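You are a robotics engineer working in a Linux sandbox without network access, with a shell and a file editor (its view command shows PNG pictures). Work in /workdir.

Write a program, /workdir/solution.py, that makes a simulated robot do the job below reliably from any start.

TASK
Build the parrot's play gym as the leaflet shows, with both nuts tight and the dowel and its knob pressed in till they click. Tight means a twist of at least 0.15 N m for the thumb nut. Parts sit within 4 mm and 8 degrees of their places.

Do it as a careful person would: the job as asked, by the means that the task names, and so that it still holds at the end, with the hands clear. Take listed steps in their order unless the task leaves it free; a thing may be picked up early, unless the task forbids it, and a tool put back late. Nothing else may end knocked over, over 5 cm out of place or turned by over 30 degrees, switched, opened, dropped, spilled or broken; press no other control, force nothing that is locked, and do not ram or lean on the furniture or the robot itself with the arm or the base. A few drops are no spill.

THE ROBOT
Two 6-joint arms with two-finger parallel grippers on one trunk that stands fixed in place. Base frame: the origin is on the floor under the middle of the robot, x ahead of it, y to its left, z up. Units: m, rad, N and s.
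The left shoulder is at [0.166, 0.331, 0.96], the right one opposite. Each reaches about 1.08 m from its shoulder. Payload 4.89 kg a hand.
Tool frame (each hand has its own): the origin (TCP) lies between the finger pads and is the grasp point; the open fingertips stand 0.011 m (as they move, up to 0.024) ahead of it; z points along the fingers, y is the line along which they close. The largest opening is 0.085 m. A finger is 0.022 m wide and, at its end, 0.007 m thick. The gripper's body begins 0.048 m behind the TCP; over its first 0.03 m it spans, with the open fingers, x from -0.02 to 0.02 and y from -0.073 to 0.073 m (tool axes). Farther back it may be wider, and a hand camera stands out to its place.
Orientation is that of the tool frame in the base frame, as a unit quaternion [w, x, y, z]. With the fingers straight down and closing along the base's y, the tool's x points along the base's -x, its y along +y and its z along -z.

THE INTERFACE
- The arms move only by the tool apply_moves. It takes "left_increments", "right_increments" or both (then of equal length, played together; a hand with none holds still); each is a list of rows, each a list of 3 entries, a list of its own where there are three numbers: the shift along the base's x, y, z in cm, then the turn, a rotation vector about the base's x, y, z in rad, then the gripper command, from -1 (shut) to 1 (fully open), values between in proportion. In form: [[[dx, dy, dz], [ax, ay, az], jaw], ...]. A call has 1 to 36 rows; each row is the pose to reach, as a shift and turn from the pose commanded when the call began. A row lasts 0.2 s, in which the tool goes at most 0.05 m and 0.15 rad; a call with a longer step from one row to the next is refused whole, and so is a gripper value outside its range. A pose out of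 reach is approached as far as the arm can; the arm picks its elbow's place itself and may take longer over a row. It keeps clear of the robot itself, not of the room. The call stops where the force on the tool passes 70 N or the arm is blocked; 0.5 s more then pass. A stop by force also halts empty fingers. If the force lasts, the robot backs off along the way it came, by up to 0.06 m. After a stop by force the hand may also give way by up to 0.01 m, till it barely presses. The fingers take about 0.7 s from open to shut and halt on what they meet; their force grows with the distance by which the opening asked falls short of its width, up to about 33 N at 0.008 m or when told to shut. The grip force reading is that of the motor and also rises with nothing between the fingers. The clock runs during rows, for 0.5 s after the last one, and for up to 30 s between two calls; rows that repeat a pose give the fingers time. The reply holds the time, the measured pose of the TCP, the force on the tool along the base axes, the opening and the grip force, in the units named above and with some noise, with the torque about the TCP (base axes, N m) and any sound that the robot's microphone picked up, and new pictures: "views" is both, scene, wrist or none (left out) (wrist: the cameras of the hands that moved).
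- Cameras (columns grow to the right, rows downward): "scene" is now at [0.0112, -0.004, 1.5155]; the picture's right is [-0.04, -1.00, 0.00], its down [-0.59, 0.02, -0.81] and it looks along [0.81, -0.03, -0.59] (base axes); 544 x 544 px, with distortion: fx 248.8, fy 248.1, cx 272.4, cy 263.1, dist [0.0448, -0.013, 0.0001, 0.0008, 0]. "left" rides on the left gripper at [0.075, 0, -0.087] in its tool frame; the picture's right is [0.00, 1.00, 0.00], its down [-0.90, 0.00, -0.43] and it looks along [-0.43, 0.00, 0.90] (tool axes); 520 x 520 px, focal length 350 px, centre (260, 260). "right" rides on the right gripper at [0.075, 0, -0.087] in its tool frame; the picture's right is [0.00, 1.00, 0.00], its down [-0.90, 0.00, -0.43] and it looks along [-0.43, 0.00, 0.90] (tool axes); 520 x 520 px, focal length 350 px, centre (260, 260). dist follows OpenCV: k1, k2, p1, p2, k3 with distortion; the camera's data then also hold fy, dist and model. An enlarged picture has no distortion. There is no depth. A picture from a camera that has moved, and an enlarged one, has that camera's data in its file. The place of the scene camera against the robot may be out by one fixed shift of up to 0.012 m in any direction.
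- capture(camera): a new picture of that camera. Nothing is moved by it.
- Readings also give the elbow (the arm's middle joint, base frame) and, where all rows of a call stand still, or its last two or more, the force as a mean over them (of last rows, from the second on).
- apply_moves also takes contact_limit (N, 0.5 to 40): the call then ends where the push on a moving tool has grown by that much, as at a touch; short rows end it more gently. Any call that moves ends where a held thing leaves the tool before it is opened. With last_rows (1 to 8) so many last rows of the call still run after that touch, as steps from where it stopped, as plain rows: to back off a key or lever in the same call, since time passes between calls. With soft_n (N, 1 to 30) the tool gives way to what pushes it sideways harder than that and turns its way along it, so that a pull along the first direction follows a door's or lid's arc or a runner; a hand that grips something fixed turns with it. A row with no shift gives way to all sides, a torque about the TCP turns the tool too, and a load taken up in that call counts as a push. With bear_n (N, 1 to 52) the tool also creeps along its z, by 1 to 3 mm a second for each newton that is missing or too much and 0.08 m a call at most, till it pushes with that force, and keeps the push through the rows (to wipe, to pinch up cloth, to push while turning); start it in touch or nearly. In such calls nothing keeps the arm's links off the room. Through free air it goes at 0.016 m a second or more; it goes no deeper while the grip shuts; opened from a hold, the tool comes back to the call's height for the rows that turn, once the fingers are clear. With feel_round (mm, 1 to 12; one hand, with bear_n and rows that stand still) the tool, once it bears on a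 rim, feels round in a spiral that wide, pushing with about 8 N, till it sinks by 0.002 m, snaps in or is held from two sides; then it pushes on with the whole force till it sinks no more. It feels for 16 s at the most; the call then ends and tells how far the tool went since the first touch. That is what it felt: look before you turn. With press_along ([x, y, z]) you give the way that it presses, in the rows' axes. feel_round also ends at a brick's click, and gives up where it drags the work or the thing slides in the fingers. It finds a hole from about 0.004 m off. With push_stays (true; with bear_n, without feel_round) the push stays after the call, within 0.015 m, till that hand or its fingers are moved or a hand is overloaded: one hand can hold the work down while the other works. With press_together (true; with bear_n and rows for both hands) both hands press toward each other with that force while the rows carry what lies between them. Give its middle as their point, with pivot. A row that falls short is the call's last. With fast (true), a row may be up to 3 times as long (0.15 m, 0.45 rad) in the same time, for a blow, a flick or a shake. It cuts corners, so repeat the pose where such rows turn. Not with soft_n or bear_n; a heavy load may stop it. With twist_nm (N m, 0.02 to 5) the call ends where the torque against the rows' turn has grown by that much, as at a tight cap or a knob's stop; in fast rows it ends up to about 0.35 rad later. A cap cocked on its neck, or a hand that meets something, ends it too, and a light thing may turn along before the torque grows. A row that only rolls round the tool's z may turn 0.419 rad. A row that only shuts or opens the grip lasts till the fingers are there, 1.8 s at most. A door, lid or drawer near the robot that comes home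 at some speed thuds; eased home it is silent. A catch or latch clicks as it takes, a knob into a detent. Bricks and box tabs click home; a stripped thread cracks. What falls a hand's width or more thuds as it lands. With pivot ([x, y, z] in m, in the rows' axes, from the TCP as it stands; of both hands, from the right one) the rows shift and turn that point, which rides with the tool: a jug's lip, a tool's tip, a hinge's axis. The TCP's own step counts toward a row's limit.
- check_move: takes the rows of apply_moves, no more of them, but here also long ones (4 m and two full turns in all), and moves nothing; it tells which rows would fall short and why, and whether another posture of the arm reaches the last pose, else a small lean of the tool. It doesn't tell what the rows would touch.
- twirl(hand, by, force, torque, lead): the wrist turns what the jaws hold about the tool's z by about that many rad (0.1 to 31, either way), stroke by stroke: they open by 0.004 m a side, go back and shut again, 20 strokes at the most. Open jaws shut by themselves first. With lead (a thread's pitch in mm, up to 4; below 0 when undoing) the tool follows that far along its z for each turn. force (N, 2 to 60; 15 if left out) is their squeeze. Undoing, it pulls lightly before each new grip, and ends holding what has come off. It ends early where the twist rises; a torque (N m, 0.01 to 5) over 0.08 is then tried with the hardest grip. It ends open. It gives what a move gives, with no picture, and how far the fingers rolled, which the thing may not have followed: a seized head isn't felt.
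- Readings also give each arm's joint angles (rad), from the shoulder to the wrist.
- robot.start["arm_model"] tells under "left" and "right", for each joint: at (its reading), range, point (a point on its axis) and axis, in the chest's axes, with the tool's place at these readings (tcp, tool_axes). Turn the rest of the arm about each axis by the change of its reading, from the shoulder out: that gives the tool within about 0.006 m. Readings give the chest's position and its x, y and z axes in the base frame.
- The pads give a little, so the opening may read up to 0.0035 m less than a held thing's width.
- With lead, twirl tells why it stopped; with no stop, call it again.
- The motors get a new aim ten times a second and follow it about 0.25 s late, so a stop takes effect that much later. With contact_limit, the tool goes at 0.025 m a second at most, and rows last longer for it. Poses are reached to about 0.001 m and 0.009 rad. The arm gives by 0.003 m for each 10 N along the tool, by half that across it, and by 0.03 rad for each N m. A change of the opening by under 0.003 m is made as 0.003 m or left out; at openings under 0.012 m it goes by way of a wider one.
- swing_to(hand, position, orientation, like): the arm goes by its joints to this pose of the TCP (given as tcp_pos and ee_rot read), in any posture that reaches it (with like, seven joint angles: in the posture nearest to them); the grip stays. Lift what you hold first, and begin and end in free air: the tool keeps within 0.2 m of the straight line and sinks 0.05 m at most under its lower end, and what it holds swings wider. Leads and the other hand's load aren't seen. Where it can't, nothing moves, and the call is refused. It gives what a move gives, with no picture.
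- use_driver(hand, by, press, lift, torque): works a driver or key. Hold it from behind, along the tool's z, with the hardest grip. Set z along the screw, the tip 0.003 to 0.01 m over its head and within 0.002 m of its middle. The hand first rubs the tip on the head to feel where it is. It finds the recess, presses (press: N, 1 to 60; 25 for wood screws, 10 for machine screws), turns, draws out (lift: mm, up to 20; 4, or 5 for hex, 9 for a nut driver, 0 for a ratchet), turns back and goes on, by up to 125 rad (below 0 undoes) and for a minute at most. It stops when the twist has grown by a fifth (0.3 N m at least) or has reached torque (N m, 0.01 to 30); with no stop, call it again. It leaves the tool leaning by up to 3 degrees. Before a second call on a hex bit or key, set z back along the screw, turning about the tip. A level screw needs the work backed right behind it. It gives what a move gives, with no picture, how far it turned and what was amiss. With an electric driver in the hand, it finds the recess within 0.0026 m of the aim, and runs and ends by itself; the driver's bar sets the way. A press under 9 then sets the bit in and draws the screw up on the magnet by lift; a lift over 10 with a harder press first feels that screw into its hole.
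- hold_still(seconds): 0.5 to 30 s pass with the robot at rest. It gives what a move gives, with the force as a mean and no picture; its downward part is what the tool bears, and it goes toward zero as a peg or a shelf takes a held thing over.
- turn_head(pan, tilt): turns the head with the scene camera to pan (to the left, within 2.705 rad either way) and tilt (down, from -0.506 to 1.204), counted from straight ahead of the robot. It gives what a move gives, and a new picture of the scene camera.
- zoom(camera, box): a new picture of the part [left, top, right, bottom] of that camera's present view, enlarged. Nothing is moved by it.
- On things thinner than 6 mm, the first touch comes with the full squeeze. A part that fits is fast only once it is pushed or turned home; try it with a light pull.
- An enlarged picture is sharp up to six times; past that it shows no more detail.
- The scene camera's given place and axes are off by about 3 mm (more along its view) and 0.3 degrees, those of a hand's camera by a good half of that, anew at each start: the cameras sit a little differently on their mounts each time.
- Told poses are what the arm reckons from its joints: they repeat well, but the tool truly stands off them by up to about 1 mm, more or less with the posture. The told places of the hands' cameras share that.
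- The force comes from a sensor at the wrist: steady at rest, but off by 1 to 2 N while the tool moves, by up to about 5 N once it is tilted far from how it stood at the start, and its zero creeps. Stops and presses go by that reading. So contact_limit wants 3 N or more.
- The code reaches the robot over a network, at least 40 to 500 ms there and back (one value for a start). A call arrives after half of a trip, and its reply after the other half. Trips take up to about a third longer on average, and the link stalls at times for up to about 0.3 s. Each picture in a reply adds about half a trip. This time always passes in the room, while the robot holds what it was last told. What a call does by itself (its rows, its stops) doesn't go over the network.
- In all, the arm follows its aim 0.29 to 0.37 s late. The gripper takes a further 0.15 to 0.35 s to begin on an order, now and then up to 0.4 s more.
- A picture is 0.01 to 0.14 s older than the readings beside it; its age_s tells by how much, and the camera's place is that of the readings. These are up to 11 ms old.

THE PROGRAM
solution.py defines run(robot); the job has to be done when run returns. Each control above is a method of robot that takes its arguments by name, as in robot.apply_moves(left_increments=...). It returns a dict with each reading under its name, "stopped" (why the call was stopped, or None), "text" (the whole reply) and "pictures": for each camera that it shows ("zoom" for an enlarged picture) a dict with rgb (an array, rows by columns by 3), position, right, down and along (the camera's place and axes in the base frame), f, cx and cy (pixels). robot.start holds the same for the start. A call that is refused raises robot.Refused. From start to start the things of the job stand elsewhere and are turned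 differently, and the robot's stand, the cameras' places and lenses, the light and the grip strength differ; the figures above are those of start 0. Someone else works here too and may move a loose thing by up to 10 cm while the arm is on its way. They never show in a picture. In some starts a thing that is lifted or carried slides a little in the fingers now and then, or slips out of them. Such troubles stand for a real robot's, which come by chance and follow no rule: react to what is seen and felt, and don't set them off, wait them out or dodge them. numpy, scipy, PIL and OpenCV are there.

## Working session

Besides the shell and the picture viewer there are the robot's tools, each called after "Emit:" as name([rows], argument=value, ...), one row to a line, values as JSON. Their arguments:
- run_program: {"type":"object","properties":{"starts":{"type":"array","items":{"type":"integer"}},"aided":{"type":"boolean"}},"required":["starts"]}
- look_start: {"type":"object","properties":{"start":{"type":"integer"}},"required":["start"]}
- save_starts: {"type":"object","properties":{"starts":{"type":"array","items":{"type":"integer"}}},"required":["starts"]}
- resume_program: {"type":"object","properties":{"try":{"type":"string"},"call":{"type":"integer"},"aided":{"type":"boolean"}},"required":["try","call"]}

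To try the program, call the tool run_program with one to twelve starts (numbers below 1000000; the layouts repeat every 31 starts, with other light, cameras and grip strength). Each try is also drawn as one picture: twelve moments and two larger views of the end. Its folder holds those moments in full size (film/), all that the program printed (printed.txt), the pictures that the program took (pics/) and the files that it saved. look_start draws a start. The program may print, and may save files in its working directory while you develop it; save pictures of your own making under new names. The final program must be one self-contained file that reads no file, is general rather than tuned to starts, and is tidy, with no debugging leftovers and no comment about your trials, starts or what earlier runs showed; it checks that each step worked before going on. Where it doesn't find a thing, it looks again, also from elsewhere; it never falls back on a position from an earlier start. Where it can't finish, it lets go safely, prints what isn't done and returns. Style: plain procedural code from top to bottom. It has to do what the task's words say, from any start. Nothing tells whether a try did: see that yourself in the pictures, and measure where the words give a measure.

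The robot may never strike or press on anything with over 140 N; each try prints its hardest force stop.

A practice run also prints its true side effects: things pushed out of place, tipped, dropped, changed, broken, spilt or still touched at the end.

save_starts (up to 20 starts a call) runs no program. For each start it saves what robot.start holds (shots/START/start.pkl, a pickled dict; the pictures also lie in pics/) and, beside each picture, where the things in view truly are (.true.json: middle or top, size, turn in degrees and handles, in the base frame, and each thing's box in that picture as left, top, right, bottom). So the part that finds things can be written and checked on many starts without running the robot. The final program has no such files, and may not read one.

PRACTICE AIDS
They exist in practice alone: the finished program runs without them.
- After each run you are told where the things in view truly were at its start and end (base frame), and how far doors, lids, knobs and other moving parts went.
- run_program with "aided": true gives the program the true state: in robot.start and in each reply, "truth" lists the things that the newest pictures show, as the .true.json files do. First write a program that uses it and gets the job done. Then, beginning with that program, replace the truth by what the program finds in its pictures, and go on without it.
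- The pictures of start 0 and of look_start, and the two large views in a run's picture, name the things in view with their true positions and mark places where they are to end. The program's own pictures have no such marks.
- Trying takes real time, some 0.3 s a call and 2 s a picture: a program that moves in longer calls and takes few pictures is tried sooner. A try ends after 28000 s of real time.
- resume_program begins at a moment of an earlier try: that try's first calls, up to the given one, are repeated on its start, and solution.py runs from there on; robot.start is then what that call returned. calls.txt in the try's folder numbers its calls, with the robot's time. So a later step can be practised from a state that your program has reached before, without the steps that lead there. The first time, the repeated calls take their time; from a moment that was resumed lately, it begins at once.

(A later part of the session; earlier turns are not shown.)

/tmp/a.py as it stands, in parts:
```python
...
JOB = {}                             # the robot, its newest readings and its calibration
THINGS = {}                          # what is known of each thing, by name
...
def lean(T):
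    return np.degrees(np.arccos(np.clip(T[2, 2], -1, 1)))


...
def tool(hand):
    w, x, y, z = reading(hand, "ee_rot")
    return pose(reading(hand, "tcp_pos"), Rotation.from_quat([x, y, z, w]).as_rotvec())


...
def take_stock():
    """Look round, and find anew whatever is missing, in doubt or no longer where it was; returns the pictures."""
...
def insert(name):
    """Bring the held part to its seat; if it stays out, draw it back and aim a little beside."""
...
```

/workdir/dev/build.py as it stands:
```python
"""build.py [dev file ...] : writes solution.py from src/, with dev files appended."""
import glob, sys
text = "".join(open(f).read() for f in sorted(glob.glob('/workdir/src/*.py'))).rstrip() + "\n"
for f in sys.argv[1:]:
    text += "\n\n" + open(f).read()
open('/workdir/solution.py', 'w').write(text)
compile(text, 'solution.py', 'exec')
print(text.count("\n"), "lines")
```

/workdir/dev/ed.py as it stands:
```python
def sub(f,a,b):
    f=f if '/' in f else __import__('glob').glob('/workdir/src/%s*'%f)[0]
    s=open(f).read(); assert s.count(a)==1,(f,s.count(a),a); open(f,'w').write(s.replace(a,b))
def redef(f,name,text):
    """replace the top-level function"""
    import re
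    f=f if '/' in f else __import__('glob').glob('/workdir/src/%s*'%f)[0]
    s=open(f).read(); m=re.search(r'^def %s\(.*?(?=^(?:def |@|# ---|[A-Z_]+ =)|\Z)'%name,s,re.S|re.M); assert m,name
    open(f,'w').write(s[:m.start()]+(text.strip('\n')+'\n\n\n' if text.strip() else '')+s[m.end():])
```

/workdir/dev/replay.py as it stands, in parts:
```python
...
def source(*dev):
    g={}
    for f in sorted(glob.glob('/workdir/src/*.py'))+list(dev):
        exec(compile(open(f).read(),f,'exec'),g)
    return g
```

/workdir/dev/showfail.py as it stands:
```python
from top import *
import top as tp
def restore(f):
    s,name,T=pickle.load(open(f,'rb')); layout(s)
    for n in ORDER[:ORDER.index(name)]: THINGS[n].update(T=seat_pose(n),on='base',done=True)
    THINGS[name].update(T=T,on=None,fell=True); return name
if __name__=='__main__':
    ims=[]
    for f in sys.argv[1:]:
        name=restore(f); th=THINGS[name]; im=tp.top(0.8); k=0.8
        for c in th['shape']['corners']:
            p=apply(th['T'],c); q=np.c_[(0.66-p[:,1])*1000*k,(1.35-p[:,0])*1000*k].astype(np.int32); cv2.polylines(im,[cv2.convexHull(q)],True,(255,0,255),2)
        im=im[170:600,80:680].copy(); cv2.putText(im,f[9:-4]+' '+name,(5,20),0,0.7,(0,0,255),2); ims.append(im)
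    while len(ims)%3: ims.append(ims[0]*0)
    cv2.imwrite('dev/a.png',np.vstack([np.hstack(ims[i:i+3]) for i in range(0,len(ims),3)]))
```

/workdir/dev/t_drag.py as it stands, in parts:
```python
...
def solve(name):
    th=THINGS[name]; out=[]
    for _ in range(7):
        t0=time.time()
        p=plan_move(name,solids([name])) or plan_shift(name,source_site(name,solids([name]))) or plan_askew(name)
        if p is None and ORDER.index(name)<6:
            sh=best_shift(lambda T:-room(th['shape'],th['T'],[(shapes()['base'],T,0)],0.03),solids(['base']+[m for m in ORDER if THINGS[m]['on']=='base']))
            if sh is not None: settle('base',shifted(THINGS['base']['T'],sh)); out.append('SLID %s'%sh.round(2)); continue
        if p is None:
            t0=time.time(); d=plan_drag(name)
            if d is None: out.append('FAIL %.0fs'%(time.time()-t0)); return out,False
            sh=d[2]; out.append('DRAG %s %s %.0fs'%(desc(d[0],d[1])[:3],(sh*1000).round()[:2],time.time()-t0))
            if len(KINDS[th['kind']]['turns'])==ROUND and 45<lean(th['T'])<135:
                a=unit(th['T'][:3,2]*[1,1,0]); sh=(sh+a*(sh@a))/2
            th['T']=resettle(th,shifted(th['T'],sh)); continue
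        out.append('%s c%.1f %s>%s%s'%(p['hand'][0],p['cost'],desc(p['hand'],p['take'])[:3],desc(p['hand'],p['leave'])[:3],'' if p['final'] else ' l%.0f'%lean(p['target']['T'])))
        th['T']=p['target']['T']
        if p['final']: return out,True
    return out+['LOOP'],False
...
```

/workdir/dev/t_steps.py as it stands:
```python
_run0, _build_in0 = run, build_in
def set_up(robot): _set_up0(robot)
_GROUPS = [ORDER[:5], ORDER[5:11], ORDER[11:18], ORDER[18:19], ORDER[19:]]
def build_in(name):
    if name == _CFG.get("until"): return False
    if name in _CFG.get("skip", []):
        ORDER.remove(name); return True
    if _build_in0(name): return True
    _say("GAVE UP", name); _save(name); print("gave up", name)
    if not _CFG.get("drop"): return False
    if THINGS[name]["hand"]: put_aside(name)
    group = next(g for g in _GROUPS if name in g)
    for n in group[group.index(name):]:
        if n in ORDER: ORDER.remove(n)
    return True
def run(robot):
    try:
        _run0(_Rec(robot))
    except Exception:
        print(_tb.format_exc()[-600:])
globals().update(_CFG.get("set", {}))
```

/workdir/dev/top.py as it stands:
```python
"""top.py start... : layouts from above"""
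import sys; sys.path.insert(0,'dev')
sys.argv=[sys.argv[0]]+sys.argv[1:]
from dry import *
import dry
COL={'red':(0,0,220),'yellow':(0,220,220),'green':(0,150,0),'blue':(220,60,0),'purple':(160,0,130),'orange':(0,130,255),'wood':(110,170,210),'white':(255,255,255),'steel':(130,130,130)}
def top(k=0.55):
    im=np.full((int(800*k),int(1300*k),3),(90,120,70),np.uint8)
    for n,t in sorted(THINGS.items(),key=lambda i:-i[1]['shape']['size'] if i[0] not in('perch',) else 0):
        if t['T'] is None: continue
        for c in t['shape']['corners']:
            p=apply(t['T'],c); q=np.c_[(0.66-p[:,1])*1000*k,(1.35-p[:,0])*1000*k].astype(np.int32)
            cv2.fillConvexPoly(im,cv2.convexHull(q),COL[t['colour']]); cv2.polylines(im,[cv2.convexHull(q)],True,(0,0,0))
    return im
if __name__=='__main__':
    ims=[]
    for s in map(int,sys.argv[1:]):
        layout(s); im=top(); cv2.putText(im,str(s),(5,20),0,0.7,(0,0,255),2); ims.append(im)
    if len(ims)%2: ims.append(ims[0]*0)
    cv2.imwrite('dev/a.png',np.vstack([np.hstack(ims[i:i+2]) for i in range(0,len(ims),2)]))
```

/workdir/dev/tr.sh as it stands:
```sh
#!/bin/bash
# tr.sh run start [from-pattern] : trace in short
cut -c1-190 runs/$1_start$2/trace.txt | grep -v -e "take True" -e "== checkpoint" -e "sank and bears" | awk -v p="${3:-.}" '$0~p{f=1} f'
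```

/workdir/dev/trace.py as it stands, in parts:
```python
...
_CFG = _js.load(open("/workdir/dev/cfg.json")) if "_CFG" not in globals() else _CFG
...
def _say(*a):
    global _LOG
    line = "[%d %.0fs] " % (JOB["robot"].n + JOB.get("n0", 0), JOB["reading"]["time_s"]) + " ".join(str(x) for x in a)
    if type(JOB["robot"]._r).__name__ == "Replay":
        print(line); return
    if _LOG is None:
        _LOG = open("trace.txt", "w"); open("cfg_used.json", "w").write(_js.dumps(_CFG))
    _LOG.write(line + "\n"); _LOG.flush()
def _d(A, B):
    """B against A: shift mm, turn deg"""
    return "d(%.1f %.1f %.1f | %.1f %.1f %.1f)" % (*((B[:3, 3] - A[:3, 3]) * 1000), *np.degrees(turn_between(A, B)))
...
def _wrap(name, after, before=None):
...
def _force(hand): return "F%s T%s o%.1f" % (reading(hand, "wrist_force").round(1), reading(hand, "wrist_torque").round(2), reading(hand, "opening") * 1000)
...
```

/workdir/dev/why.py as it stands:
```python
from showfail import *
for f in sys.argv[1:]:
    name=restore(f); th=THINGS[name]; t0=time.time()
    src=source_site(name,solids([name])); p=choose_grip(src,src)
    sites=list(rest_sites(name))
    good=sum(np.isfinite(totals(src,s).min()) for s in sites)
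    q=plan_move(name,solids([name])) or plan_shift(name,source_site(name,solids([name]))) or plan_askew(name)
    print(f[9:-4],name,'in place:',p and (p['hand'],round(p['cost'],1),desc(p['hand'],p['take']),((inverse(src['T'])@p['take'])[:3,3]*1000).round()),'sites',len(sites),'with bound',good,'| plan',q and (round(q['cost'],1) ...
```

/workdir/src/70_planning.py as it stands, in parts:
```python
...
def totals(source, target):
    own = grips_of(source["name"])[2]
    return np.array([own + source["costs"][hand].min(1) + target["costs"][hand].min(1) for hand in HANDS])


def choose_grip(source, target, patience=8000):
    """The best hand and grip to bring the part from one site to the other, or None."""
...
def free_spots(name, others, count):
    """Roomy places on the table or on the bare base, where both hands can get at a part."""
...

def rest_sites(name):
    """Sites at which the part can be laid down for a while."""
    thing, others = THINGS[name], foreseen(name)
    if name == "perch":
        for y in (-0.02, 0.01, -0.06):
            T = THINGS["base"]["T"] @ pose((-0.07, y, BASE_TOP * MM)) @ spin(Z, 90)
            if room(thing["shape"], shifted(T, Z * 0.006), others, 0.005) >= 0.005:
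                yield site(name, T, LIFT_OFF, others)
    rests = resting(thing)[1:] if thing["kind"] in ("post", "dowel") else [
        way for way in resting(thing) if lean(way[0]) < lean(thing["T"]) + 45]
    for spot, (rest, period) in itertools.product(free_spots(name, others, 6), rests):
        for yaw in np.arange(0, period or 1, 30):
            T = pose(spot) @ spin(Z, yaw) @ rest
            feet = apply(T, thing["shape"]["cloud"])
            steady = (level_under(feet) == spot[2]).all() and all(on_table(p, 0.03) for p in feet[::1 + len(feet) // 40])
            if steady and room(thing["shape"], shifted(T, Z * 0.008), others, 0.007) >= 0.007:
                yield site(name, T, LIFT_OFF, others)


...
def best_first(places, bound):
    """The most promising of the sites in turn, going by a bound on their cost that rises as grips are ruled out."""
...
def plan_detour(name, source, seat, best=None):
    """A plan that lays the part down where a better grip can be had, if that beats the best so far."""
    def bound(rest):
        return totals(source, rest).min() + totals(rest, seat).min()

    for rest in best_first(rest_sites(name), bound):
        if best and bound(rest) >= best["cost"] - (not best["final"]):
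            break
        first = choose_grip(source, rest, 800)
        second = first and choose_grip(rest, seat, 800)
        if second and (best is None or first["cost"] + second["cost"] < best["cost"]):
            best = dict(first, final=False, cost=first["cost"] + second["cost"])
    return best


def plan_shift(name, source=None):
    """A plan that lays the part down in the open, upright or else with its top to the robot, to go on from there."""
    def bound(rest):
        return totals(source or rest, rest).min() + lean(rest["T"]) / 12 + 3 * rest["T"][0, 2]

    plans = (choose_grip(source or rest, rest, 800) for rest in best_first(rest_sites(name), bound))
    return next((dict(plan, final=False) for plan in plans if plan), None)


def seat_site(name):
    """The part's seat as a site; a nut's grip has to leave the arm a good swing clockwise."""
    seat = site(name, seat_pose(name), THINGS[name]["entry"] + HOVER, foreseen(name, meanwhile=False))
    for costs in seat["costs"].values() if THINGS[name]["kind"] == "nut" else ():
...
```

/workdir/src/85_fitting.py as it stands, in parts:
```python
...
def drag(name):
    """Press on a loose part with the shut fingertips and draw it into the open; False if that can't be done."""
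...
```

View /workdir/dev/a.png

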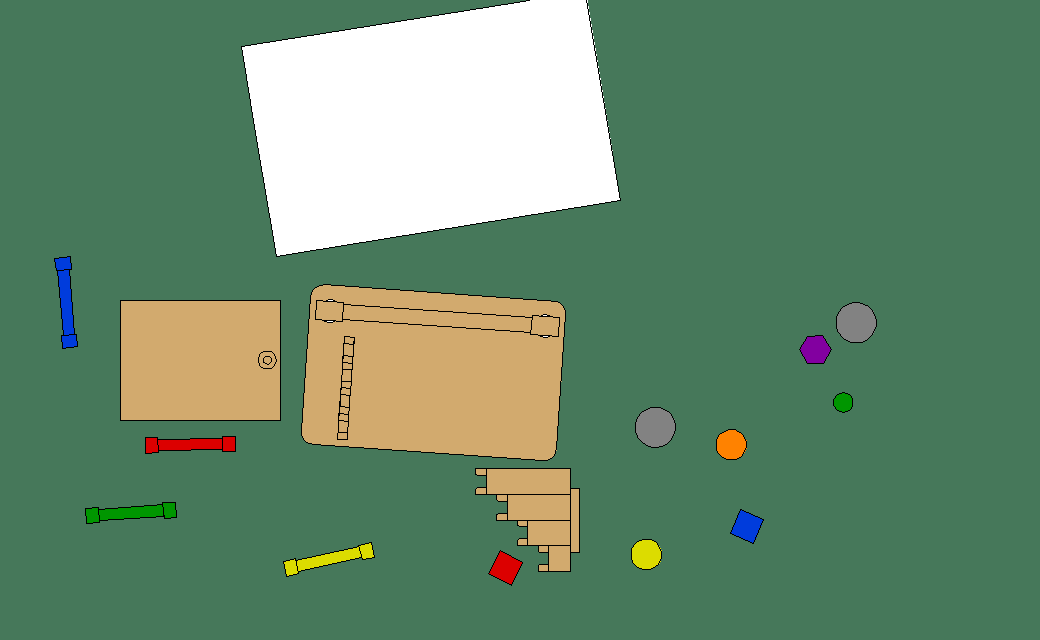

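```bash
cd /workdir; cat > /tmp/e.py <<'E'
import sys; sys.path.insert(0,'dev')
from ed import *
sub('70','''def rest_sites(name):
    """Sites at which the part can be laid down for a while."""''','''def rest_sites(name, start):
    """Sites at which the part, taken from the pose start, can be laid down for a while."""''')
sub('70','''lean(way[0]) < lean(thing["T"]) + 45]
    for spot, (rest, period) in itertools.product(free_spots(name, others, 6), rests):''','''lean(way[0]) < lean(start) + 45]
    for spot, (rest, period) in itertools.product(free_spots(name, others, 12 if thing["kind"] == "side" else 6), rests):''')
sub('70','''    for rest in best_first(rest_sites(name), bound):
        if best''','''    for rest in best_first(rest_sites(name, source["T"]), bound):
        if best''')
redef('70','plan_shift','''
def plan_shift(name, source=None):
    """A plan that lays the part down in the open; unless it is held already, at a place from where there is a way on."""
    def bound(rest):
        return totals(source or rest, rest).min() + lean(rest["T"]) / 12 + 3 * rest["T"][0, 2]

    seat, rests = seat_site(name), best_first(rest_sites(name, THINGS[name]["T"]), bound)
    for plan in itertools.islice(filter(None, (choose_grip(source or rest, rest, 800) for rest in rests)), 10):
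        if not source or choose_grip(plan["target"], seat) or plan_detour(name, plan["target"], seat):
            return dict(plan, final=False)
    return None
''')
E
python /tmp/e.py; sed -i 's/rest_sites(name)/rest_sites(name,th["T"])/' dev/why.py; cat /tmp/n2b.log; OMP_NUM_THREADS=1 timeout 570 python dev/t_drag.py "runs/026_start34/ck/331.pkl:left ladder side" dev/fail_14_0.pkl dev/fail_13_{51,52,60,7}.pkl; python dev/showfail.py dev/fail_14_51.pkl dev/fail_13_{19,31,46,35,50}.pkl
```

```text
start34/ck/331.pkl:left ladder  left ladder side [830. 394. 790.] l c7.9 t25>t10 l90 ; r c8.8 t40>t50 l0 ; l c0.8 t10>t10
14_0 right ladder side [784. 212. 771.] l c6.6 t0 >t0  l90 ; r c7.7 t50>t40 l0 ; l c0.9 t10>t10
13_51 dowel [814. -13. 774.] DRAG t40 [ -8. -16.] 2s ; DRAG t20 [-70.  -6.] 2s ; r c8.5 t10>t7  l93 ; l c5.2 t53>t40
13_52 left ladder side [842. 101. 771.] l c5.7 t20>t20 l90 ; r c7.4 t50>t40 l0 ; l c0.8 t10>t10
13_60 right ladder side [851. 194. 771.] l c8.9 t20>t20 l90 ; r c8.8 t30>t60 l0 ; l c0.8 t10>t10
13_7 dowel [882. -28. 774.] DRAG t40 [-50. -49.] 1s ; r c7.7 t63>t30
```

View /workdir/dev/a.png

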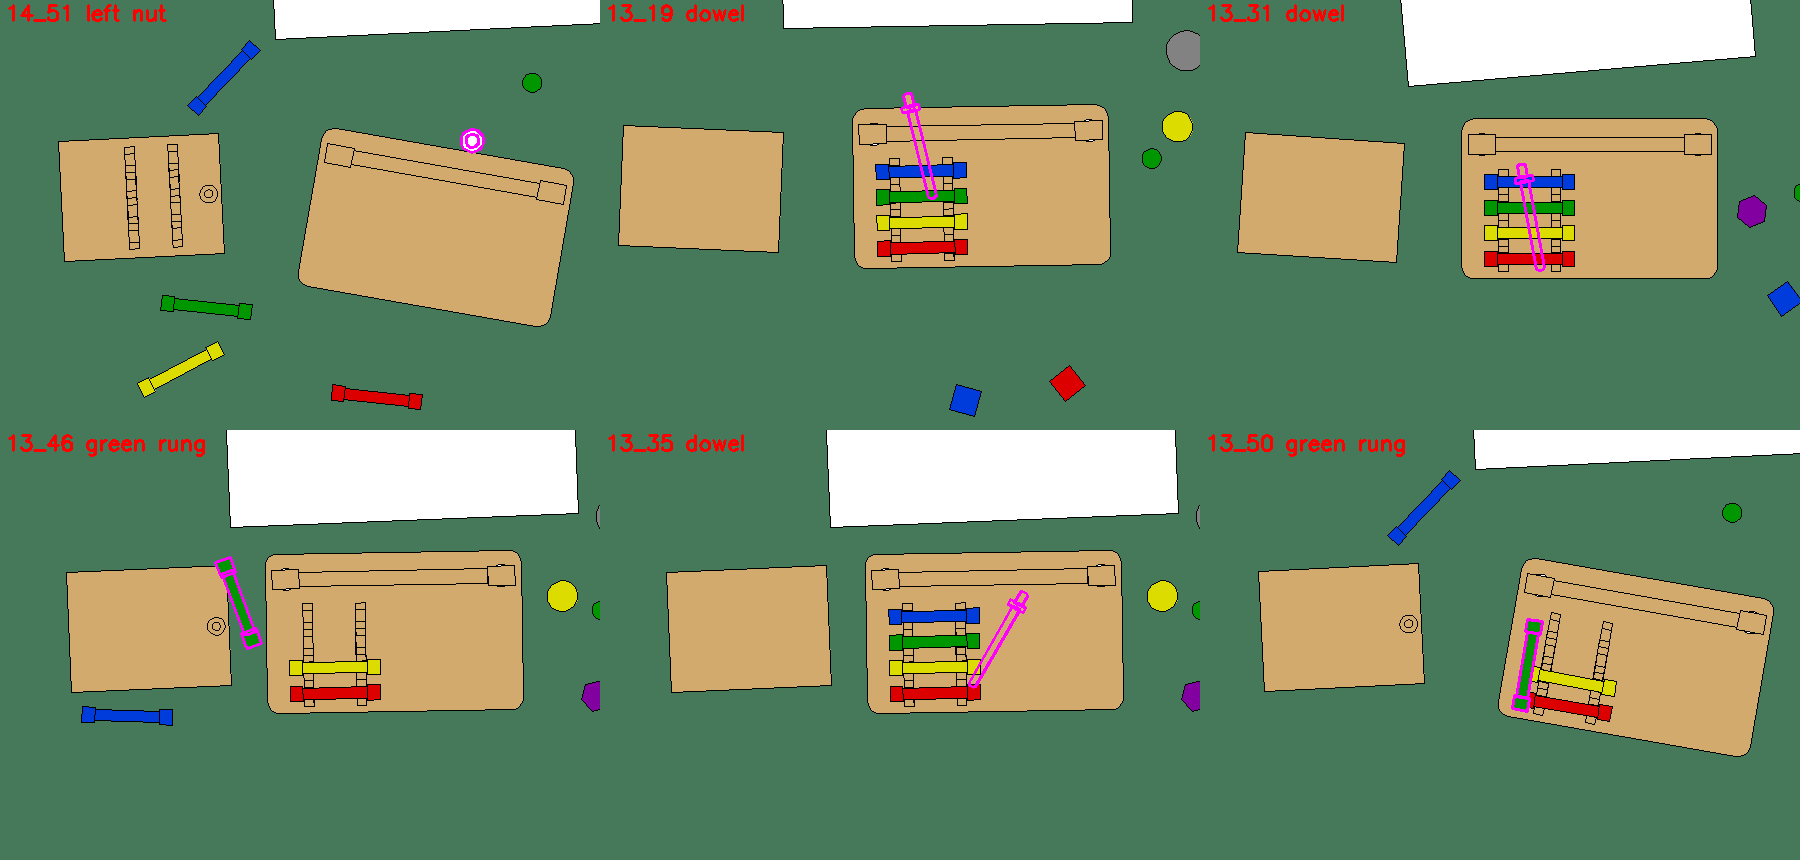

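```bash
cd /workdir; cat >> dev/t_steps.py <<'E'

_fetch0 = fetch
def fetch(name):
    th = THINGS[name]
    if _CFG.get("forcedrag") and th.get("dropped") and th["T"] is not None and not th["on"] and not th.get("dragged"):
        th["dragged"] = True
        JOB["anyway"] = True
        try: done = drag(name)
        finally: JOB["anyway"] = False
        if done:
            take_stock(); return False
    return _fetch0(name)
_elbow0 = elbow_room
def elbow_room(points, others):
    if JOB.get("anyway") and not JOB.get("anyway2"):
        JOB["anyway2"] = True; return _elbow0(points, others) - 0.012
    return _elbow0(points, others)
_wrap("plan_drag", lambda *a: JOB.update(anyway2=False))
_wrap("play", lambda r, s, hand, poses, **k: k.get("bear_n") == 7 and _say(" dragged", _d(s, tool(hand)), _force(hand)), lambda hand, *a, **k: tool(hand))
E
echo '{"forcedrag":true,"drop":{"post":0.6,"side":1,"rung":0.4,"dowel":1},"skip":["perch","left nut","right nut"],"until":"blue block","seed":1}' > dev/cfg.json; python dev/build.py dev/rec.py dev/trace.py dev/t_steps.py; sleep 420; cat /tmp/n2b.log; ps aux | grep n2b | head -1
```

```text
2631 lines
```

Emit:
run_program(starts=[51,52,53,54], aided=true)

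```text
start 51: the program ran to its end; ended at 2843 s after 731 calls; force stops 0; side effects: none; picture: runs/027_start51/film.png
truly, at the start (base frame, m): play gym base middle [0.842, 0.011, 0.752], turned -83.0 degrees; perch post middle [0.887, 0.415, 0.841], turned -79.0 degrees; perch post middle [0.96, 0.428, 0.841], turned -79.0 degrees; long perch middle [0.695, 0.05, 0.749], turned -90.0 degrees; ladder side middle [0.931, 0.366, 0.814], turned -79.0 degrees; ladder side middle [0.941, 0.313, 0.814], turned -79.0 degrees; red rung middle [0.658, 0.282, 0.749], turned -74.0 degrees; yellow rung middle [0.724, 0.293, 0.749], turned -90.0 degrees; green rung middle [0.807, 0.362, 0.749], turned -93.0 degrees; blue rung middle [0.693, 0.436, 0.749], turned 164.0 degrees; blue chew block middle [0.704, -0.337, 0.749], turned 170.0 degrees; orange chew wheel middle [0.727, -0.459, 0.748], turned 49.0 degrees; purple chew block middle [0.804, -0.424, 0.749], turned -113.0 degrees; yellow chew wheel middle [0.954, -0.267, 0.748], turned 67.0 degrees; red chew block middle [0.712, -0.264, 0.749], turned 105.0 degrees; feed cup middle [0.897, -0.41, 0.758], turned -87.0 degrees
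truly, at the end (base frame, m): play gym base middle [0.842, 0.011, 0.752], turned -83.0 degrees; perch post middle [0.926, -0.115, 0.844], turned 7.0 degrees; perch post middle [0.893, 0.153, 0.844], turned -82.0 degrees; long perch middle [0.695, 0.05, 0.749], turned -90.0 degrees; ladder side middle [0.933, 0.354, 0.814], turned -79.0 degrees; ladder side middle [0.941, 0.313, 0.814], turned -79.0 degrees; red rung middle [0.658, 0.282, 0.749], turned -74.0 degrees; yellow rung middle [0.724, 0.293, 0.749], turned -90.0 degrees; green rung middle [0.807, 0.362, 0.749], turned -93.0 degrees; blue rung middle [0.693, 0.436, 0.749], turned 164.0 degrees; blue chew block middle [0.704, -0.337, 0.749], turned 170.0 degrees; orange chew wheel middle [0.727, -0.459, 0.748], turned 49.0 degrees; purple chew block middle [0.804, -0.424, 0.749], turned -113.0 degrees; yellow chew wheel middle [0.954, -0.267, 0.748], turned 67.0 degrees; red chew block middle [0.712, -0.264, 0.749], turned 105.0 degrees; feed cup middle [0.897, -0.41, 0.758], turned -87.0 degrees
the right post has slipped out of the fingers
the left ladder side is not where it was
there is no grip for the left ladder side
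there is no grip for the left ladder side
there is no grip for the left ladder side
there is no grip for the left ladder side
there is no grip for the left ladder side
there is no grip for the left ladder side
there is no grip for the left ladder side
gave up left ladder side
the dowel has slipped out of the fingers
Not built in: blue block, orange wheel, purple hexagon, yellow wheel, red block, green knob, back cup, front cup

start 52: the program ran to its end; ended at 3523 s after 912 calls; force stops 0; side effects: gym side1 on the floor; picture: runs/027_start52/film.png
truly, at the start (base frame, m): play gym base middle [0.848, 0.133, 0.752], turned -98.0 degrees; perch post middle [0.887, 0.5, 0.841], turned -93.0 degrees; perch post middle [0.962, 0.496, 0.841], turned -93.0 degrees; long perch middle [0.695, 0.15, 0.749], turned -90.0 degrees; ladder side middle [0.919, 0.442, 0.814], turned -93.0 degrees; ladder side middle [0.916, 0.388, 0.814], turned -93.0 degrees; red rung middle [0.696, 0.368, 0.749], turned -40.0 degrees; yellow rung middle [0.904, 0.628, 0.749], turned 3.0 degrees; green rung middle [0.804, 0.456, 0.749], turned -85.0 degrees; blue rung middle [0.751, 0.591, 0.749], turned 113.0 degrees; blue chew block middle [1.057, -0.218, 0.749], turned 73.0 degrees; orange chew wheel middle [0.753, -0.177, 0.748], turned -161.0 degrees; purple chew block middle [0.9, -0.362, 0.749], turned 122.0 degrees; yellow chew wheel middle [1.014, 0.042, 0.748], turned -13.0 degrees; red chew block middle [1.0, -0.126, 0.749], turned -48.0 degrees; feed cup middle [0.962, -0.208, 0.758], turned -19.0 degrees
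truly, at the end (base frame, m): play gym base middle [0.849, 0.133, 0.752], turned -98.0 degrees; perch post middle [0.896, -0.01, 0.844], turned -98.0 degrees; perch post middle [0.936, 0.257, 0.844], turned -8.0 degrees; long perch middle [0.695, 0.15, 0.749], turned -90.0 degrees; ladder side middle [0.838, 0.244, 0.817], turned -98.0 degrees; ladder side middle [0.279, -0.161, 0.006], turned 170.0 degrees; red rung middle [0.696, 0.368, 0.749], turned -40.0 degrees; yellow rung middle [0.904, 0.628, 0.749], turned 3.0 degrees; green rung middle [0.804, 0.456, 0.749], turned -85.0 degrees; blue rung middle [0.751, 0.591, 0.749], turned 113.0 degrees; blue chew block middle [1.057, -0.218, 0.749], turned 73.0 degrees; orange chew wheel middle [0.753, -0.177, 0.748], turned -161.0 degrees; purple chew block middle [0.9, -0.362, 0.749], turned 122.0 degrees; yellow chew wheel middle [0.699, -0.124, 0.748], turned -23.0 degrees; red chew block middle [1.0, -0.126, 0.749], turned -48.0 degrees; feed cup middle [0.962, -0.208, 0.758], turned -19.0 degrees
the left post has slipped out of the fingers
the left ladder side has slipped out of the fingers
the left ladder side is not where it was
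the left ladder side has slipped out of the fingers
the left arm was stopped: stopped in row 3 (left hand): the held thing left the tool; the commanded pose is now the measured one
the left ladder side is nowhere to be seen
the left ladder side is not where it was
the right ladder side cannot be lined up
the right ladder side cannot be lined up
the right ladder side is nowhere to be seen
the right ladder side is nowhere to be seen
the right ladder side is nowhere to be seen
the right ladder side is nowhere to be seen
the right ladder side is nowhere to be seen
the right ladder side is nowhere to be seen
gave up right ladder side
the dowel has slipped out of the fingers
the dowel is not where it was
the fingers did not get the dowel up
Not built in: blue block, orange wheel, purple hexagon, yellow wheel, red block, green knob, back cup, front cup

start 53: the program ran to its end; ended at 1091 s after 316 calls; force stops 0; side effects: none; picture: runs/027_start53/film.png
truly, at the start (base frame, m): play gym base middle [0.849, 0.015, 0.752], turned -95.0 degrees; perch post middle [0.873, 0.374, 0.841], turned -86.0 degrees; perch post middle [0.948, 0.379, 0.841], turned -86.0 degrees; long perch middle [0.67, -0.044, 0.749], turned -94.0 degrees; ladder side middle [0.912, 0.321, 0.814], turned -86.0 degrees; ladder side middle [0.916, 0.267, 0.814], turned -86.0 degrees; red rung middle [0.743, 0.376, 0.749], turned 31.0 degrees; yellow rung middle [0.738, 0.256, 0.749], turned -86.0 degrees; green rung middle [0.659, 0.257, 0.749], turned -75.0 degrees; blue rung middle [0.891, 0.471, 0.749], turned 170.0 degrees; blue chew block middle [0.914, -0.218, 0.749], turned -33.0 degrees; orange chew wheel middle [0.678, -0.267, 0.748], turned 67.0 degrees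; purple chew block middle [0.709, -0.44, 0.749], turned -141.0 degrees; yellow chew wheel middle [0.978, -0.236, 0.748], turned -5.0 degrees; red chew block middle [0.863, -0.438, 0.749], turned 96.0 degrees; feed cup middle [1.006, -0.34, 0.758], turned 95.0 degrees
truly, at the end (base frame, m): play gym base middle [0.849, 0.015, 0.752], turned -95.0 degrees; perch post middle [0.905, -0.126, 0.844], turned 85.0 degrees; perch post middle [0.929, 0.143, 0.844], turned 85.0 degrees; long perch middle [0.67, -0.044, 0.749], turned -94.0 degrees; ladder side middle [0.715, 0.102, 0.767], turned -5.0 degrees; ladder side middle [0.916, 0.267, 0.814], turned -86.0 degrees; red rung middle [0.683, 0.38, 0.749], turned 31.0 degrees; yellow rung middle [0.738, 0.256, 0.749], turned -86.0 degrees; green rung middle [0.659, 0.257, 0.749], turned -75.0 degrees; blue rung middle [0.891, 0.471, 0.749], turned 170.0 degrees; blue chew block middle [0.914, -0.218, 0.749], turned -33.0 degrees; orange chew wheel middle [0.678, -0.267, 0.748], turned 67.0 degrees; purple chew block middle [0.709, -0.44, 0.749], turned -141.0 degrees; yellow chew wheel middle [0.978, -0.236, 0.748], turned -5.0 degrees; red chew block middle [0.863, -0.438, 0.749], turned 96.0 degrees; feed cup middle [1.006, -0.34, 0.758], turned 95.0 degrees
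the right post has slipped out of the fingers
the left post has slipped out of the fingers
the left post is not where it was
the left ladder side has slipped out of the fingers
there is no grip for the left ladder side
there is no grip for the left ladder side
there is no grip for the left ladder side
there is no grip for the left ladder side
there is no grip for the left ladder side
there is no grip for the left ladder side
there is no grip for the left ladder side
gave up left ladder side
the dowel has slipped out of the fingers
Not built in: blue block, orange wheel, purple hexagon, yellow wheel, red block, green knob, back cup, front cup

start 54: the program ran to its end; ended at 1166 s after 449 calls; force stops 0; side effects: none; picture: runs/027_start54/film.png
truly, at the start (base frame, m): play gym base middle [0.864, 0.0, 0.752], turned -81.0 degrees; perch post middle [0.906, 0.36, 0.841], turned -87.0 degrees; perch post middle [0.981, 0.364, 0.841], turned -87.0 degrees; long perch middle [0.668, -0.013, 0.749], turned -105.0 degrees; ladder side middle [0.944, 0.306, 0.814], turned -87.0 degrees; ladder side middle [0.946, 0.252, 0.814], turned -87.0 degrees; red rung middle [0.663, 0.258, 0.749], turned 110.0 degrees; yellow rung middle [0.803, 0.279, 0.749], turned 131.0 degrees; green rung middle [0.719, 0.443, 0.749], turned -65.0 degrees; blue rung middle [0.895, 0.493, 0.749], turned -161.0 degrees; blue chew block middle [0.968, -0.372, 0.749], turned -74.0 degrees; orange chew wheel middle [1.014, -0.447, 0.748], turned -162.0 degrees; purple chew block middle [0.67, -0.432, 0.749], turned 176.0 degrees; yellow chew wheel middle [0.672, -0.299, 0.748], turned -169.0 degrees; red chew block middle [0.79, -0.274, 0.749], turned 129.0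 degrees; feed cup middle [1.113, -0.267, 0.758], turned 52.0 degrees
truly, at the end (base frame, m): play gym base middle [0.864, 0.0, 0.752], turned -81.0 degrees; perch post middle [0.951, -0.123, 0.844], turned -81.0 degrees; perch post middle [0.911, 0.144, 0.844], turned -172.0 degrees; long perch middle [0.668, -0.014, 0.749], turned -104.0 degrees; ladder side middle [0.821, 0.103, 0.817], turned -81.0 degrees; ladder side middle [0.831, 0.038, 0.817], turned -81.0 degrees; red rung middle [0.778, 0.063, 0.798], turned 99.0 degrees; yellow rung middle [0.81, 0.068, 0.824], turned 99.0 degrees; green rung middle [0.842, 0.072, 0.85], turned -81.0 degrees; blue rung middle [0.873, 0.079, 0.876], turned 99.0 degrees; blue chew block middle [0.968, -0.372, 0.749], turned -74.0 degrees; orange chew wheel middle [1.014, -0.447, 0.748], turned -162.0 degrees; purple chew block middle [0.67, -0.432, 0.749], turned 176.0 degrees; yellow chew wheel middle [0.672, -0.299, 0.748], turned -169.0 degrees; red chew block middle [0.79, -0.274, 0.749], turned 129.0 degrees; feed cup middle [1.113, -0.267, 0.758], turned 52.0 degrees
the left post has slipped out of the fingers
the left ladder side has slipped out of the fingers
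the right ladder side has slipped out of the fingers
the red rung has slipped out of the fingers
the blue rung has slipped out of the fingers
the dowel has slipped out of the fingers
Not built in: blue block, orange wheel, purple hexagon, yellow wheel, red block, green knob, back cup, front cup
```

```bash
cd /workdir; cat /tmp/n2b.log; for s in 51 52 53 54; do echo == $s; grep -A4 "plan DRAG" runs/027_start$s/trace.txt | grep -v -e confirm -e checkpoint -e "^--" -e text: -e " stock"| cut -c1-170 | head -32; done
```

```text
end runs/026_start34 End('log ended')
170
== 51
[58 170s] plan DRAG right post (912 391 817 y-135 l58) ('left', 't0 a0 undr s0.756', '(911.0 389.7 869.0 y180.0 l180.0)', array([-71.,  71.,   0.])) 4s
[62 191s]  dragged d(-70.2 70.8 -68.5 | 0.0 0.0 0.0) F[-0.2 -0.3  0.5] T[ 0.06 -0.04  0.02] o0.0
[69 208s]  locate right post True (899 427 786 y-78 l66) None ERR(0.1 -1.1 0.1 t66)
[214 652s] plan DRAG left ladder side (818 -88 762 y-83 l90) None 7s
[214 652s] MISHAP in fetch there is no grip for the left ladder side
[292 994s] plan DRAG left ladder side (818 -89 762 y-83 l90) None 7s
[292 994s] MISHAP in fetch there is no grip for the left ladder side
[369 1334s] plan DRAG left ladder side (818 -89 762 y-83 l90) None 7s
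[369 1334s] MISHAP in fetch there is no grip for the left ladder side
[445 1667s] plan DRAG left ladder side (818 -88 762 y-83 l90) None 7s
[445 1667s] MISHAP in fetch there is no grip for the left ladder side
[519 1995s] plan DRAG left ladder side (817 -88 762 y-83 l90) None 7s
[519 1995s] MISHAP in fetch there is no grip for the left ladder side
[594 2331s] plan DRAG left ladder side (818 -88 762 y-83 l90) None 7s
[594 2331s] MISHAP in fetch there is no grip for the left ladder side
[667 2661s] plan DRAG left ladder side (818 -88 762 y-83 l90) None 7s
[667 2661s] MISHAP in fetch there is no grip for the left ladder side
[667 2661s] GAVE UP left ladder side
[685 2721s] plan DRAG dowel (794 16 773 y78 l93) ('right', 't0 a30 undr s0.748', '(793.4 16.8 806.3 y-150.0 l180.0)', array([-4., 70.,  0.])) 4s
[690 2748s]  dragged d(-3.4 69.8 -4.7 | 0.0 0.0 0.0) F[ 0.7 -0.3 -0.9] T[ 0.03  0.11 -0.02] o0.0
== 52
[79 251s] plan DRAG left post (840 227 776 y-103 l90) ('left', 't0 a0 undr s0.695', '(835.1 221.8 813.9 y180.0 l180.0)', array([-20., -35.,   0.])) 5s
[83 272s]  dragged d(-18.9 -33.9 0.1 | 0.2 -0.2 0.1) F[1.3 3.3 7.2] T[ 0.05 -0.01 -0.04] o0.0
[92 292s]  locate left post True (819 192 776 y-104 l90) None ERR(0.3 -0.2 -0.3 t90)
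[139 415s] plan DRAG left ladder side (895 384 826 y-4 l0) None 3s
[139 415s] plan left ladder side left c2.6 t0 a0 undr s0.710 -> t0 a0 undr s0.671  grip [-23.   0.  56.] (4s)
[141 430s]  sight left ladder side False d(0.0 0.0 0.0 | 0.0 0.0 0.0) ERR(-21.4 -5.3 11.7 t0)
[141 430s] MISHAP in take the left ladder side is not where it was
[853 3352s] plan DRAG dowel (727 253 748 y18 l93) None 2s
[853 3352s] plan dowel left c6.4 t53 a18 undr s0.471 -> t40 a81 over s0.765  grip [ -0. -19.  47.] (6s)
[855 3365s]  sight dowel False d(0.0 0.0 0.0 | 0.0 0.0 0.0) true?
[855 3365s] MISHAP in take the dowel is not where it was
== 53
[91 276s] plan DRAG right post (893 -137 777 y-92 l90) ('right', 't0 a0 undr s0.769', '(887.0 -140.3 814.7 y180.0 l180.0)', array([-100.,    0.,    0.])) 4s
[95 298s]  dragged d(-99.9 0.7 -19.8 | 0.0 0.0 0.0) F[ 0.7 -0.9 -0.2] T[0.16 0.11 0.03] o0.0
[102 314s]  locate right post True (838 -136 777 y-88 l90) None ERR(-0.3 -0.2 0.5 t90)
[135 384s] plan DRAG left post (919 383 859 y4 l0) ('left', 't20 a0 undr s0.706', '(918.8 378.1 984.2 y180.0 l160.0)', array([-87.,  50.,   0.])) 1s
[139 404s]  dragged d(-86.4 50.3 -30.8 | 0.0 0.0 0.0) F[ 0.6 -0.5 -0.8] T[0.07 0.02 0.05] o0.0
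[146 417s]  locate left post True (807 428 752 y-104 l90) None ERR(0.2 -0.4 0.8 t90)
[201 544s] plan DRAG left ladder side (902 263 827 y2 l0) None 3s
[201 544s] plan left ladder side None
[201 544s] plan SHIFT left ladder side None
[201 544s] plan ASKEW left ladder side None
[201 544s] plan DRAG left ladder side (902 263 827 y2 l0) None 3s
[201 544s] MISHAP in fetch there is no grip for the left ladder side
[206 574s]  locate board rack (913.1 307.6 740.5 y4.1 l0.0) true?
[212 612s] plan DRAG left ladder side (905 264 827 y3 l0) None 3s
[212 612s] MISHAP in fetch there is no grip for the left ladder side
[217 642s]  locate board rack (913.1 307.6 740.5 y4.1 l0.0) true?
[219 663s] plan DRAG left ladder side (913 264 827 y4 l0) None 3s
[219 663s] MISHAP in fetch there is no grip for the left ladder side
[224 694s]  locate board rack (913.1 307.6 740.5 y4.1 l0.0) true?
[228 721s] plan DRAG left ladder side (914 265 827 y5 l0) None 3s
[228 721s] MISHAP in fetch there is no grip for the left ladder side
[233 754s]  locate board rack (913.1 307.6 740.5 y4.1 l0.0) true?
[235 774s] plan DRAG left ladder side (914 265 827 y5 l0) None 3s
[235 774s] MISHAP in fetch there is no grip for the left ladder side
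[240 807s]  locate board rack (913.1 307.6 740.5 y4.1 l0.0) true?
[242 828s] plan DRAG left ladder side (914 265 827 y5 l0) None 3s
[242 828s] MISHAP in fetch there is no grip for the left ladder side
[247 859s]  locate board rack (913.1 307.6 740.5 y4.1 l0.0) true?
[253 899s] plan DRAG left ladder side (914 265 827 y5 l0) None 3s
[253 899s] MISHAP in fetch there is no grip for the left ladder side
[253 899s] GAVE UP left ladder side
[272 977s] plan DRAG dowel (931 233 829 y-25 l0) ('left', 't20 a0 undr s0.722', '(930.6 231.0 924.4 y180.0 l160.0)', array([-100.,    0.,    0.])) 1s
== 54
[49 152s] plan DRAG right post (700 -125 751 y60 l90) ('left', 't0 a-30 undr s0.734', '(701.3 -124.5 789.6 y150.0 l180.0)', array([ -0., -18.,   0.])) 7s
[53 170s]  dragged d(1.2 -17.1 -0.6 | -0.1 -0.2 0.0) F[0.4 3.4 7.8] T[-0.09  0.08  0.03] o0.0
[61 190s]  locate right post True (704 -142 751 y60 l90) None ERR(0.6 0.4 0.4 t90)
[96 268s] plan DRAG left post (823 177 836 y8 l0) ('left', 't0 a0 undr s0.731', '(823.0 175.0 959.6 y180.0 l180.0)', array([-9., 16.,  0.])) 1s
[100 284s]  dragged d(-9.5 15.9 0.0 | 0.0 -0.2 0.1) F[0.  1.4 7.2] T[-0.08 -0.03  0.01] o0.0
[106 290s]  has moved yellow rung ERR(-5.4 -10.4 0.9 t0)
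[155 417s] plan DRAG left ladder side (880 318 826 y4 l0) ('left', 't0 a0 undr s0.744', '(888.0 318.9 892.6 y180.0 l180.0)', array([-87.,  50.,   0.])) 4s
[159 437s]  dragged d(-86.5 50.3 -37.6 | -0.1 0.0 0.0) F[ 0.2  0.5 -0.8] T[-0.06  0.03  0.04] o0.0
[164 443s]  has moved yellow rung ERR(5.6 7.4 0.9 t0)
[235 670s] plan DRAG right ladder side (675 -54 760 y-137 l80) ('left', 't0 a-30 undr s0.664', '(675.2 -45.3 795.4 y150.0 l180.0)', array([ 13., -13.,   0.])) 9s
[240 702s]  dragged d(13.8 -12.3 -2.7 | 0.1 -0.0 0.0) F[-1.6  2.5  4.1] T[-0.07 -0.03 -0.02] o0.0
[249 744s]  locate right ladder side True (688 -66 759 y-137 l82) None ERR(0.2 -0.3 -0.2 t82)
[283 816s] plan DRAG red rung (650 224 750 y29 l0) ('left', 't0 a0 undr s0.509', '(647.4 223.8 783.9 y180.0 l180.0)', array([18.,  0.,  0.])) 5s
[287 831s]  dragged d(17.1 0.3 -0.2 | 0.0 0.1 -0.0) F[-3.9  0.2  7. ] T[-0.05  0.    0.  ] o0.0
[295 843s]  locate red rung True (665 224 750 y29 l0) None ERR(0.4 -0.2 0.9 t0)
[364 976s] plan DRAG blue rung (773 282 750 y69 l0) None 3s
[364 976s] plan blue rung left c1.2 t10 a-21 undr s0.570 -> t10 a-81 undr s0.768  grip [-0.  3. 19.] (0s)
[366 984s]  sight blue rung True d(0.2 0.2 0.0 | 0.0 0.0 -0.1) ERR(0.0 -0.4 0.9 t0)
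[370 991s]  take True F[ 0.5  0.2 -0.2] T[-0.04  0.07 -0.01] o14.0
[372 997s]  in hand 0.81 0.76 d(0.4 0.2 -0.0 | 0.0 0.0 -0.0) ERR(0.0 -1.3 0.4 t0)
[396 1049s] plan DRAG dowel (729 -44 749 y116 l93) ('left', 't0 a-30 undr s0.704', '(727.6 -43.3 781.8 y150.0 l180.0)', array([ -1., -18.,   0.])) 5s
[401 1073s]  dragged d(-0.8 -16.6 -1.3 | 0.2 -0.2 0.1) F[-2.3  5.3  8.4] T[0.02 0.11 0.03] o0.0
[409 1092s]  locate dowel True (729 -44 749 y116 l93) None true?
```

```bash
cd /workdir; dev/tr.sh 027 51 "plan left ladder side" | head -40 | cut -c1-200; echo; dev/tr.sh 027 53 "plan left ladder side" | head -14 | cut -c1-200
```

```text
[136 328s] plan left ladder side left c1.0 t10 a11 undr s0.738 -> t10 a7 undr s0.671  grip [ 7. -0. 82.] (4s)
[138 339s]  sight left ladder side False d(0.0 0.0 0.0 | 0.0 0.0 0.0) ERR(-0.7 12.2 -0.1 t12)
[138 339s] MISHAP in take the left ladder side is not where it was
[143 344s]  locate board rack (934.5 354.4 739.9 y10.6 l0.0) true?
[145 358s]  confirm scene ['(935 366 814 y11 l0)', '(935 366 814 y11 l0)'] -> (931 364 814 y11 l0) 0.43 flat ['0.43', '0.43']
[147 365s]  confirm scene ['(1112 387 746 y12 l90)'] -> (1068 350 775 y5 l85) 0.08 flat ['0.07']
[152 388s]  confirm left ['(938 387 767 y11 l90)', '(937 387 767 y101 l90)'] -> (933 389 767 y101 l90) 0.37 flat ['0.33', '0.37']
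[154 395s]  confirm left ['(932 366 814 y11 l0)', '(932 366 814 y11 l0)'] -> (931 370 814 y10 l0) 0.23 flat ['0.23', '0.23']
[158 415s]  confirm left ['(870 80 771 y7 l90)', '(869 83 771 y-174 l90)'] -> (870 85 771 y-176 l90) 0.15 flat ['0.10', '0.15']
[160 423s]  confirm left ['(932 305 767 y-168 l90)', '(934 307 767 y-79 l90)'] -> (933 306 767 y-79 l90) 0.44 flat ['0.42', '0.44']
[162 430s]  confirm left ['(949 282 826 y-95 l0)'] -> (949 282 826 y-95 l0) 0.21 flat ['0.21']
[166 449s]  confirm left ['(937 314 826 y10 l0)'] -> (941 311 826 y12 l0) 0.47 flat ['0.47']
[168 453s]  confirm left ['(927 320 767 y-79 l90)', '(928 307 767 y99 l90)'] -> (929 307 767 y99 l90) 0.38 flat ['0.36', '0.38']
[170 463s]  confirm left ['(932 367 814 y12 l0)', '(932 367 814 y12 l0)'] -> (932 363 814 y11 l0) 0.48 flat ['0.48', '0.48']
[175 491s]  confirm right ['(891 -100 771 y7 l90)', '(890 -100 771 y97 l90)'] -> (891 -100 771 y7 l90) 0.44 flat ['0.44', '0.38']
[178 505s]  confirm right ['(949 13 830 y-84 l0)'] -> (953 -8 901 y-84 l11) 0.09 flat ['0.02']
[186 545s]  confirm left ['(923 459 826 y10 l0)'] -> (925 454 805 y11 l5) 0.25 flat ['0.09']
[188 549s]  confirm left ['(935 402 767 y-169 l90)', '(935 402 767 y101 l90)'] -> (936 402 767 y-169 l90) 0.34 flat ['0.34', '0.32']
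[193 576s]  confirm left ['(937 388 767 y-80 l90)', '(954 359 767 y100 l90)'] -> (931 388 767 y-79 l90) 0.29 flat ['0.29', '0.19']
[195 584s]  confirm left ['(1000 361 826 y96 l0)'] -> (1002 361 826 y98 l0) 0.18 flat ['0.18']
[199 595s]  confirm left ['(796 108 771 y97 l90)', '(795 107 771 y-173 l90)'] -> (796 105 765 y97 l90) 0.43 flat ['0.34', '0.37']
[201 602s]  confirm left ['(784 165 830 y-173 l0)'] -> (784 165 830 y-173 l0) 0.13 flat ['0.13']
[206 624s]  confirm right ['(821 -83 771 y-173 l90)', '(822 -84 771 y-83 l90)'] -> (821 -83 771 y-173 l90) 0.35 flat ['0.35', '0.28']
[212 644s]  confirm right ['(818 -94 762 y-83 l90)', '(817 -94 762 y-173 l90)'] -> (818 -88 762 y-83 l90) 0.58 flat ['0.58', '0.52']
[214 652s]  confirm right ['(760 -104 821 y97 l0)'] -> (762 -90 818 y98 l22) 0.38 flat ['0.28']
[214 652s]  locate left ladder side True (818 -88 762 y-83 l90) None ERR(-123.5 -401.4 -52.1 t0)
[214 652s]  stock
[214 652s] plan left ladder side None
[214 652s] plan SHIFT left ladder side None
[214 652s] plan ASKEW left ladder side None
[214 652s] plan DRAG left ladder side (818 -88 762 y-83 l90) None 7s
[214 652s] MISHAP in fetch there is no grip for the left ladder side
[220 678s]  confirm scene ['(934 366 814 y12 l0)'] -> (932 361 814 y14 l0) 0.32 flat ['0.32']
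[223 692s]  confirm scene ['(816 -88 762 y-83 l90)'] -> (819 -89 762 y-83 l90) 0.52 flat ['0.52']
[226 706s]  confirm scene ['(1111 387 746 y13 l90)'] -> (1068 351 782 y1 l83) 0.08 flat ['0.07']
[231 731s]  confirm right ['(851 -35 830 y93 l0)'] -> (852 -35 830 y92 l0) 0.33 flat ['0.33']
[233 736s]  confirm right ['(886 -78 771 y7 l90)'] -> (884 -75 771 y7 l90) 0.27 flat ['0.27']
[235 740s]  confirm right ['(815 -14 771 y5 l90)'] -> (814 -14 771 y5 l90) 0.20 flat ['0.20']
[240 765s]  confirm left ['(896 312 767 y-169 l90)'] -> (895 315 767 y-169 l90) 0.17 flat ['0.17']
[242 770s]  confirm left ['(876 111 771 y97 l90)', '(869 109 771 y12 l90)'] -> (858 109 756 y97 l100) 0.33 flat ['0.28', '0.25']

[183 484s] plan left ladder side left c1.0 t10 a4 undr s0.721 -> t10 a-5 undr s0.690  grip [ 7. -0. 82.] (4s)
[185 495s]  sight left ladder side True d(0.3 -0.5 0.0 | 0.0 0.0 0.4) ERR(0.2 -0.4 0.5 t0)
[190 507s] DROP left ladder side row 8 of 12 (830 123 859 y-5 l0)
[191 509s] MISHAP in play the left ladder side has slipped out of the fingers
[197 529s]  confirm scene ['(895 260 827 y5 l0)'] -> (902 263 827 y2 l0) 0.59 flat ['0.59']
[199 538s]  confirm scene ['(749 177 831 y-166 l0)'] -> (750 178 831 y-166 l0) 0.39 flat ['0.39']
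[201 544s]  confirm scene ['(931 149 831 y-171 l0)'] -> (929 149 831 y-172 l0) 0.37 flat ['0.37']
[201 544s]  locate left ladder side True (902 263 827 y2 l0) None ERR(-14.3 -3.6 12.5 t0)
[201 544s]  stock
[201 544s] plan DRAG left ladder side (902 263 827 y2 l0) None 3s
[201 544s] plan left ladder side None
[201 544s] plan SHIFT left ladder side None
[201 544s] plan ASKEW left ladder side None
[201 544s] plan DRAG left ladder side (902 263 827 y2 l0) None 3s
```

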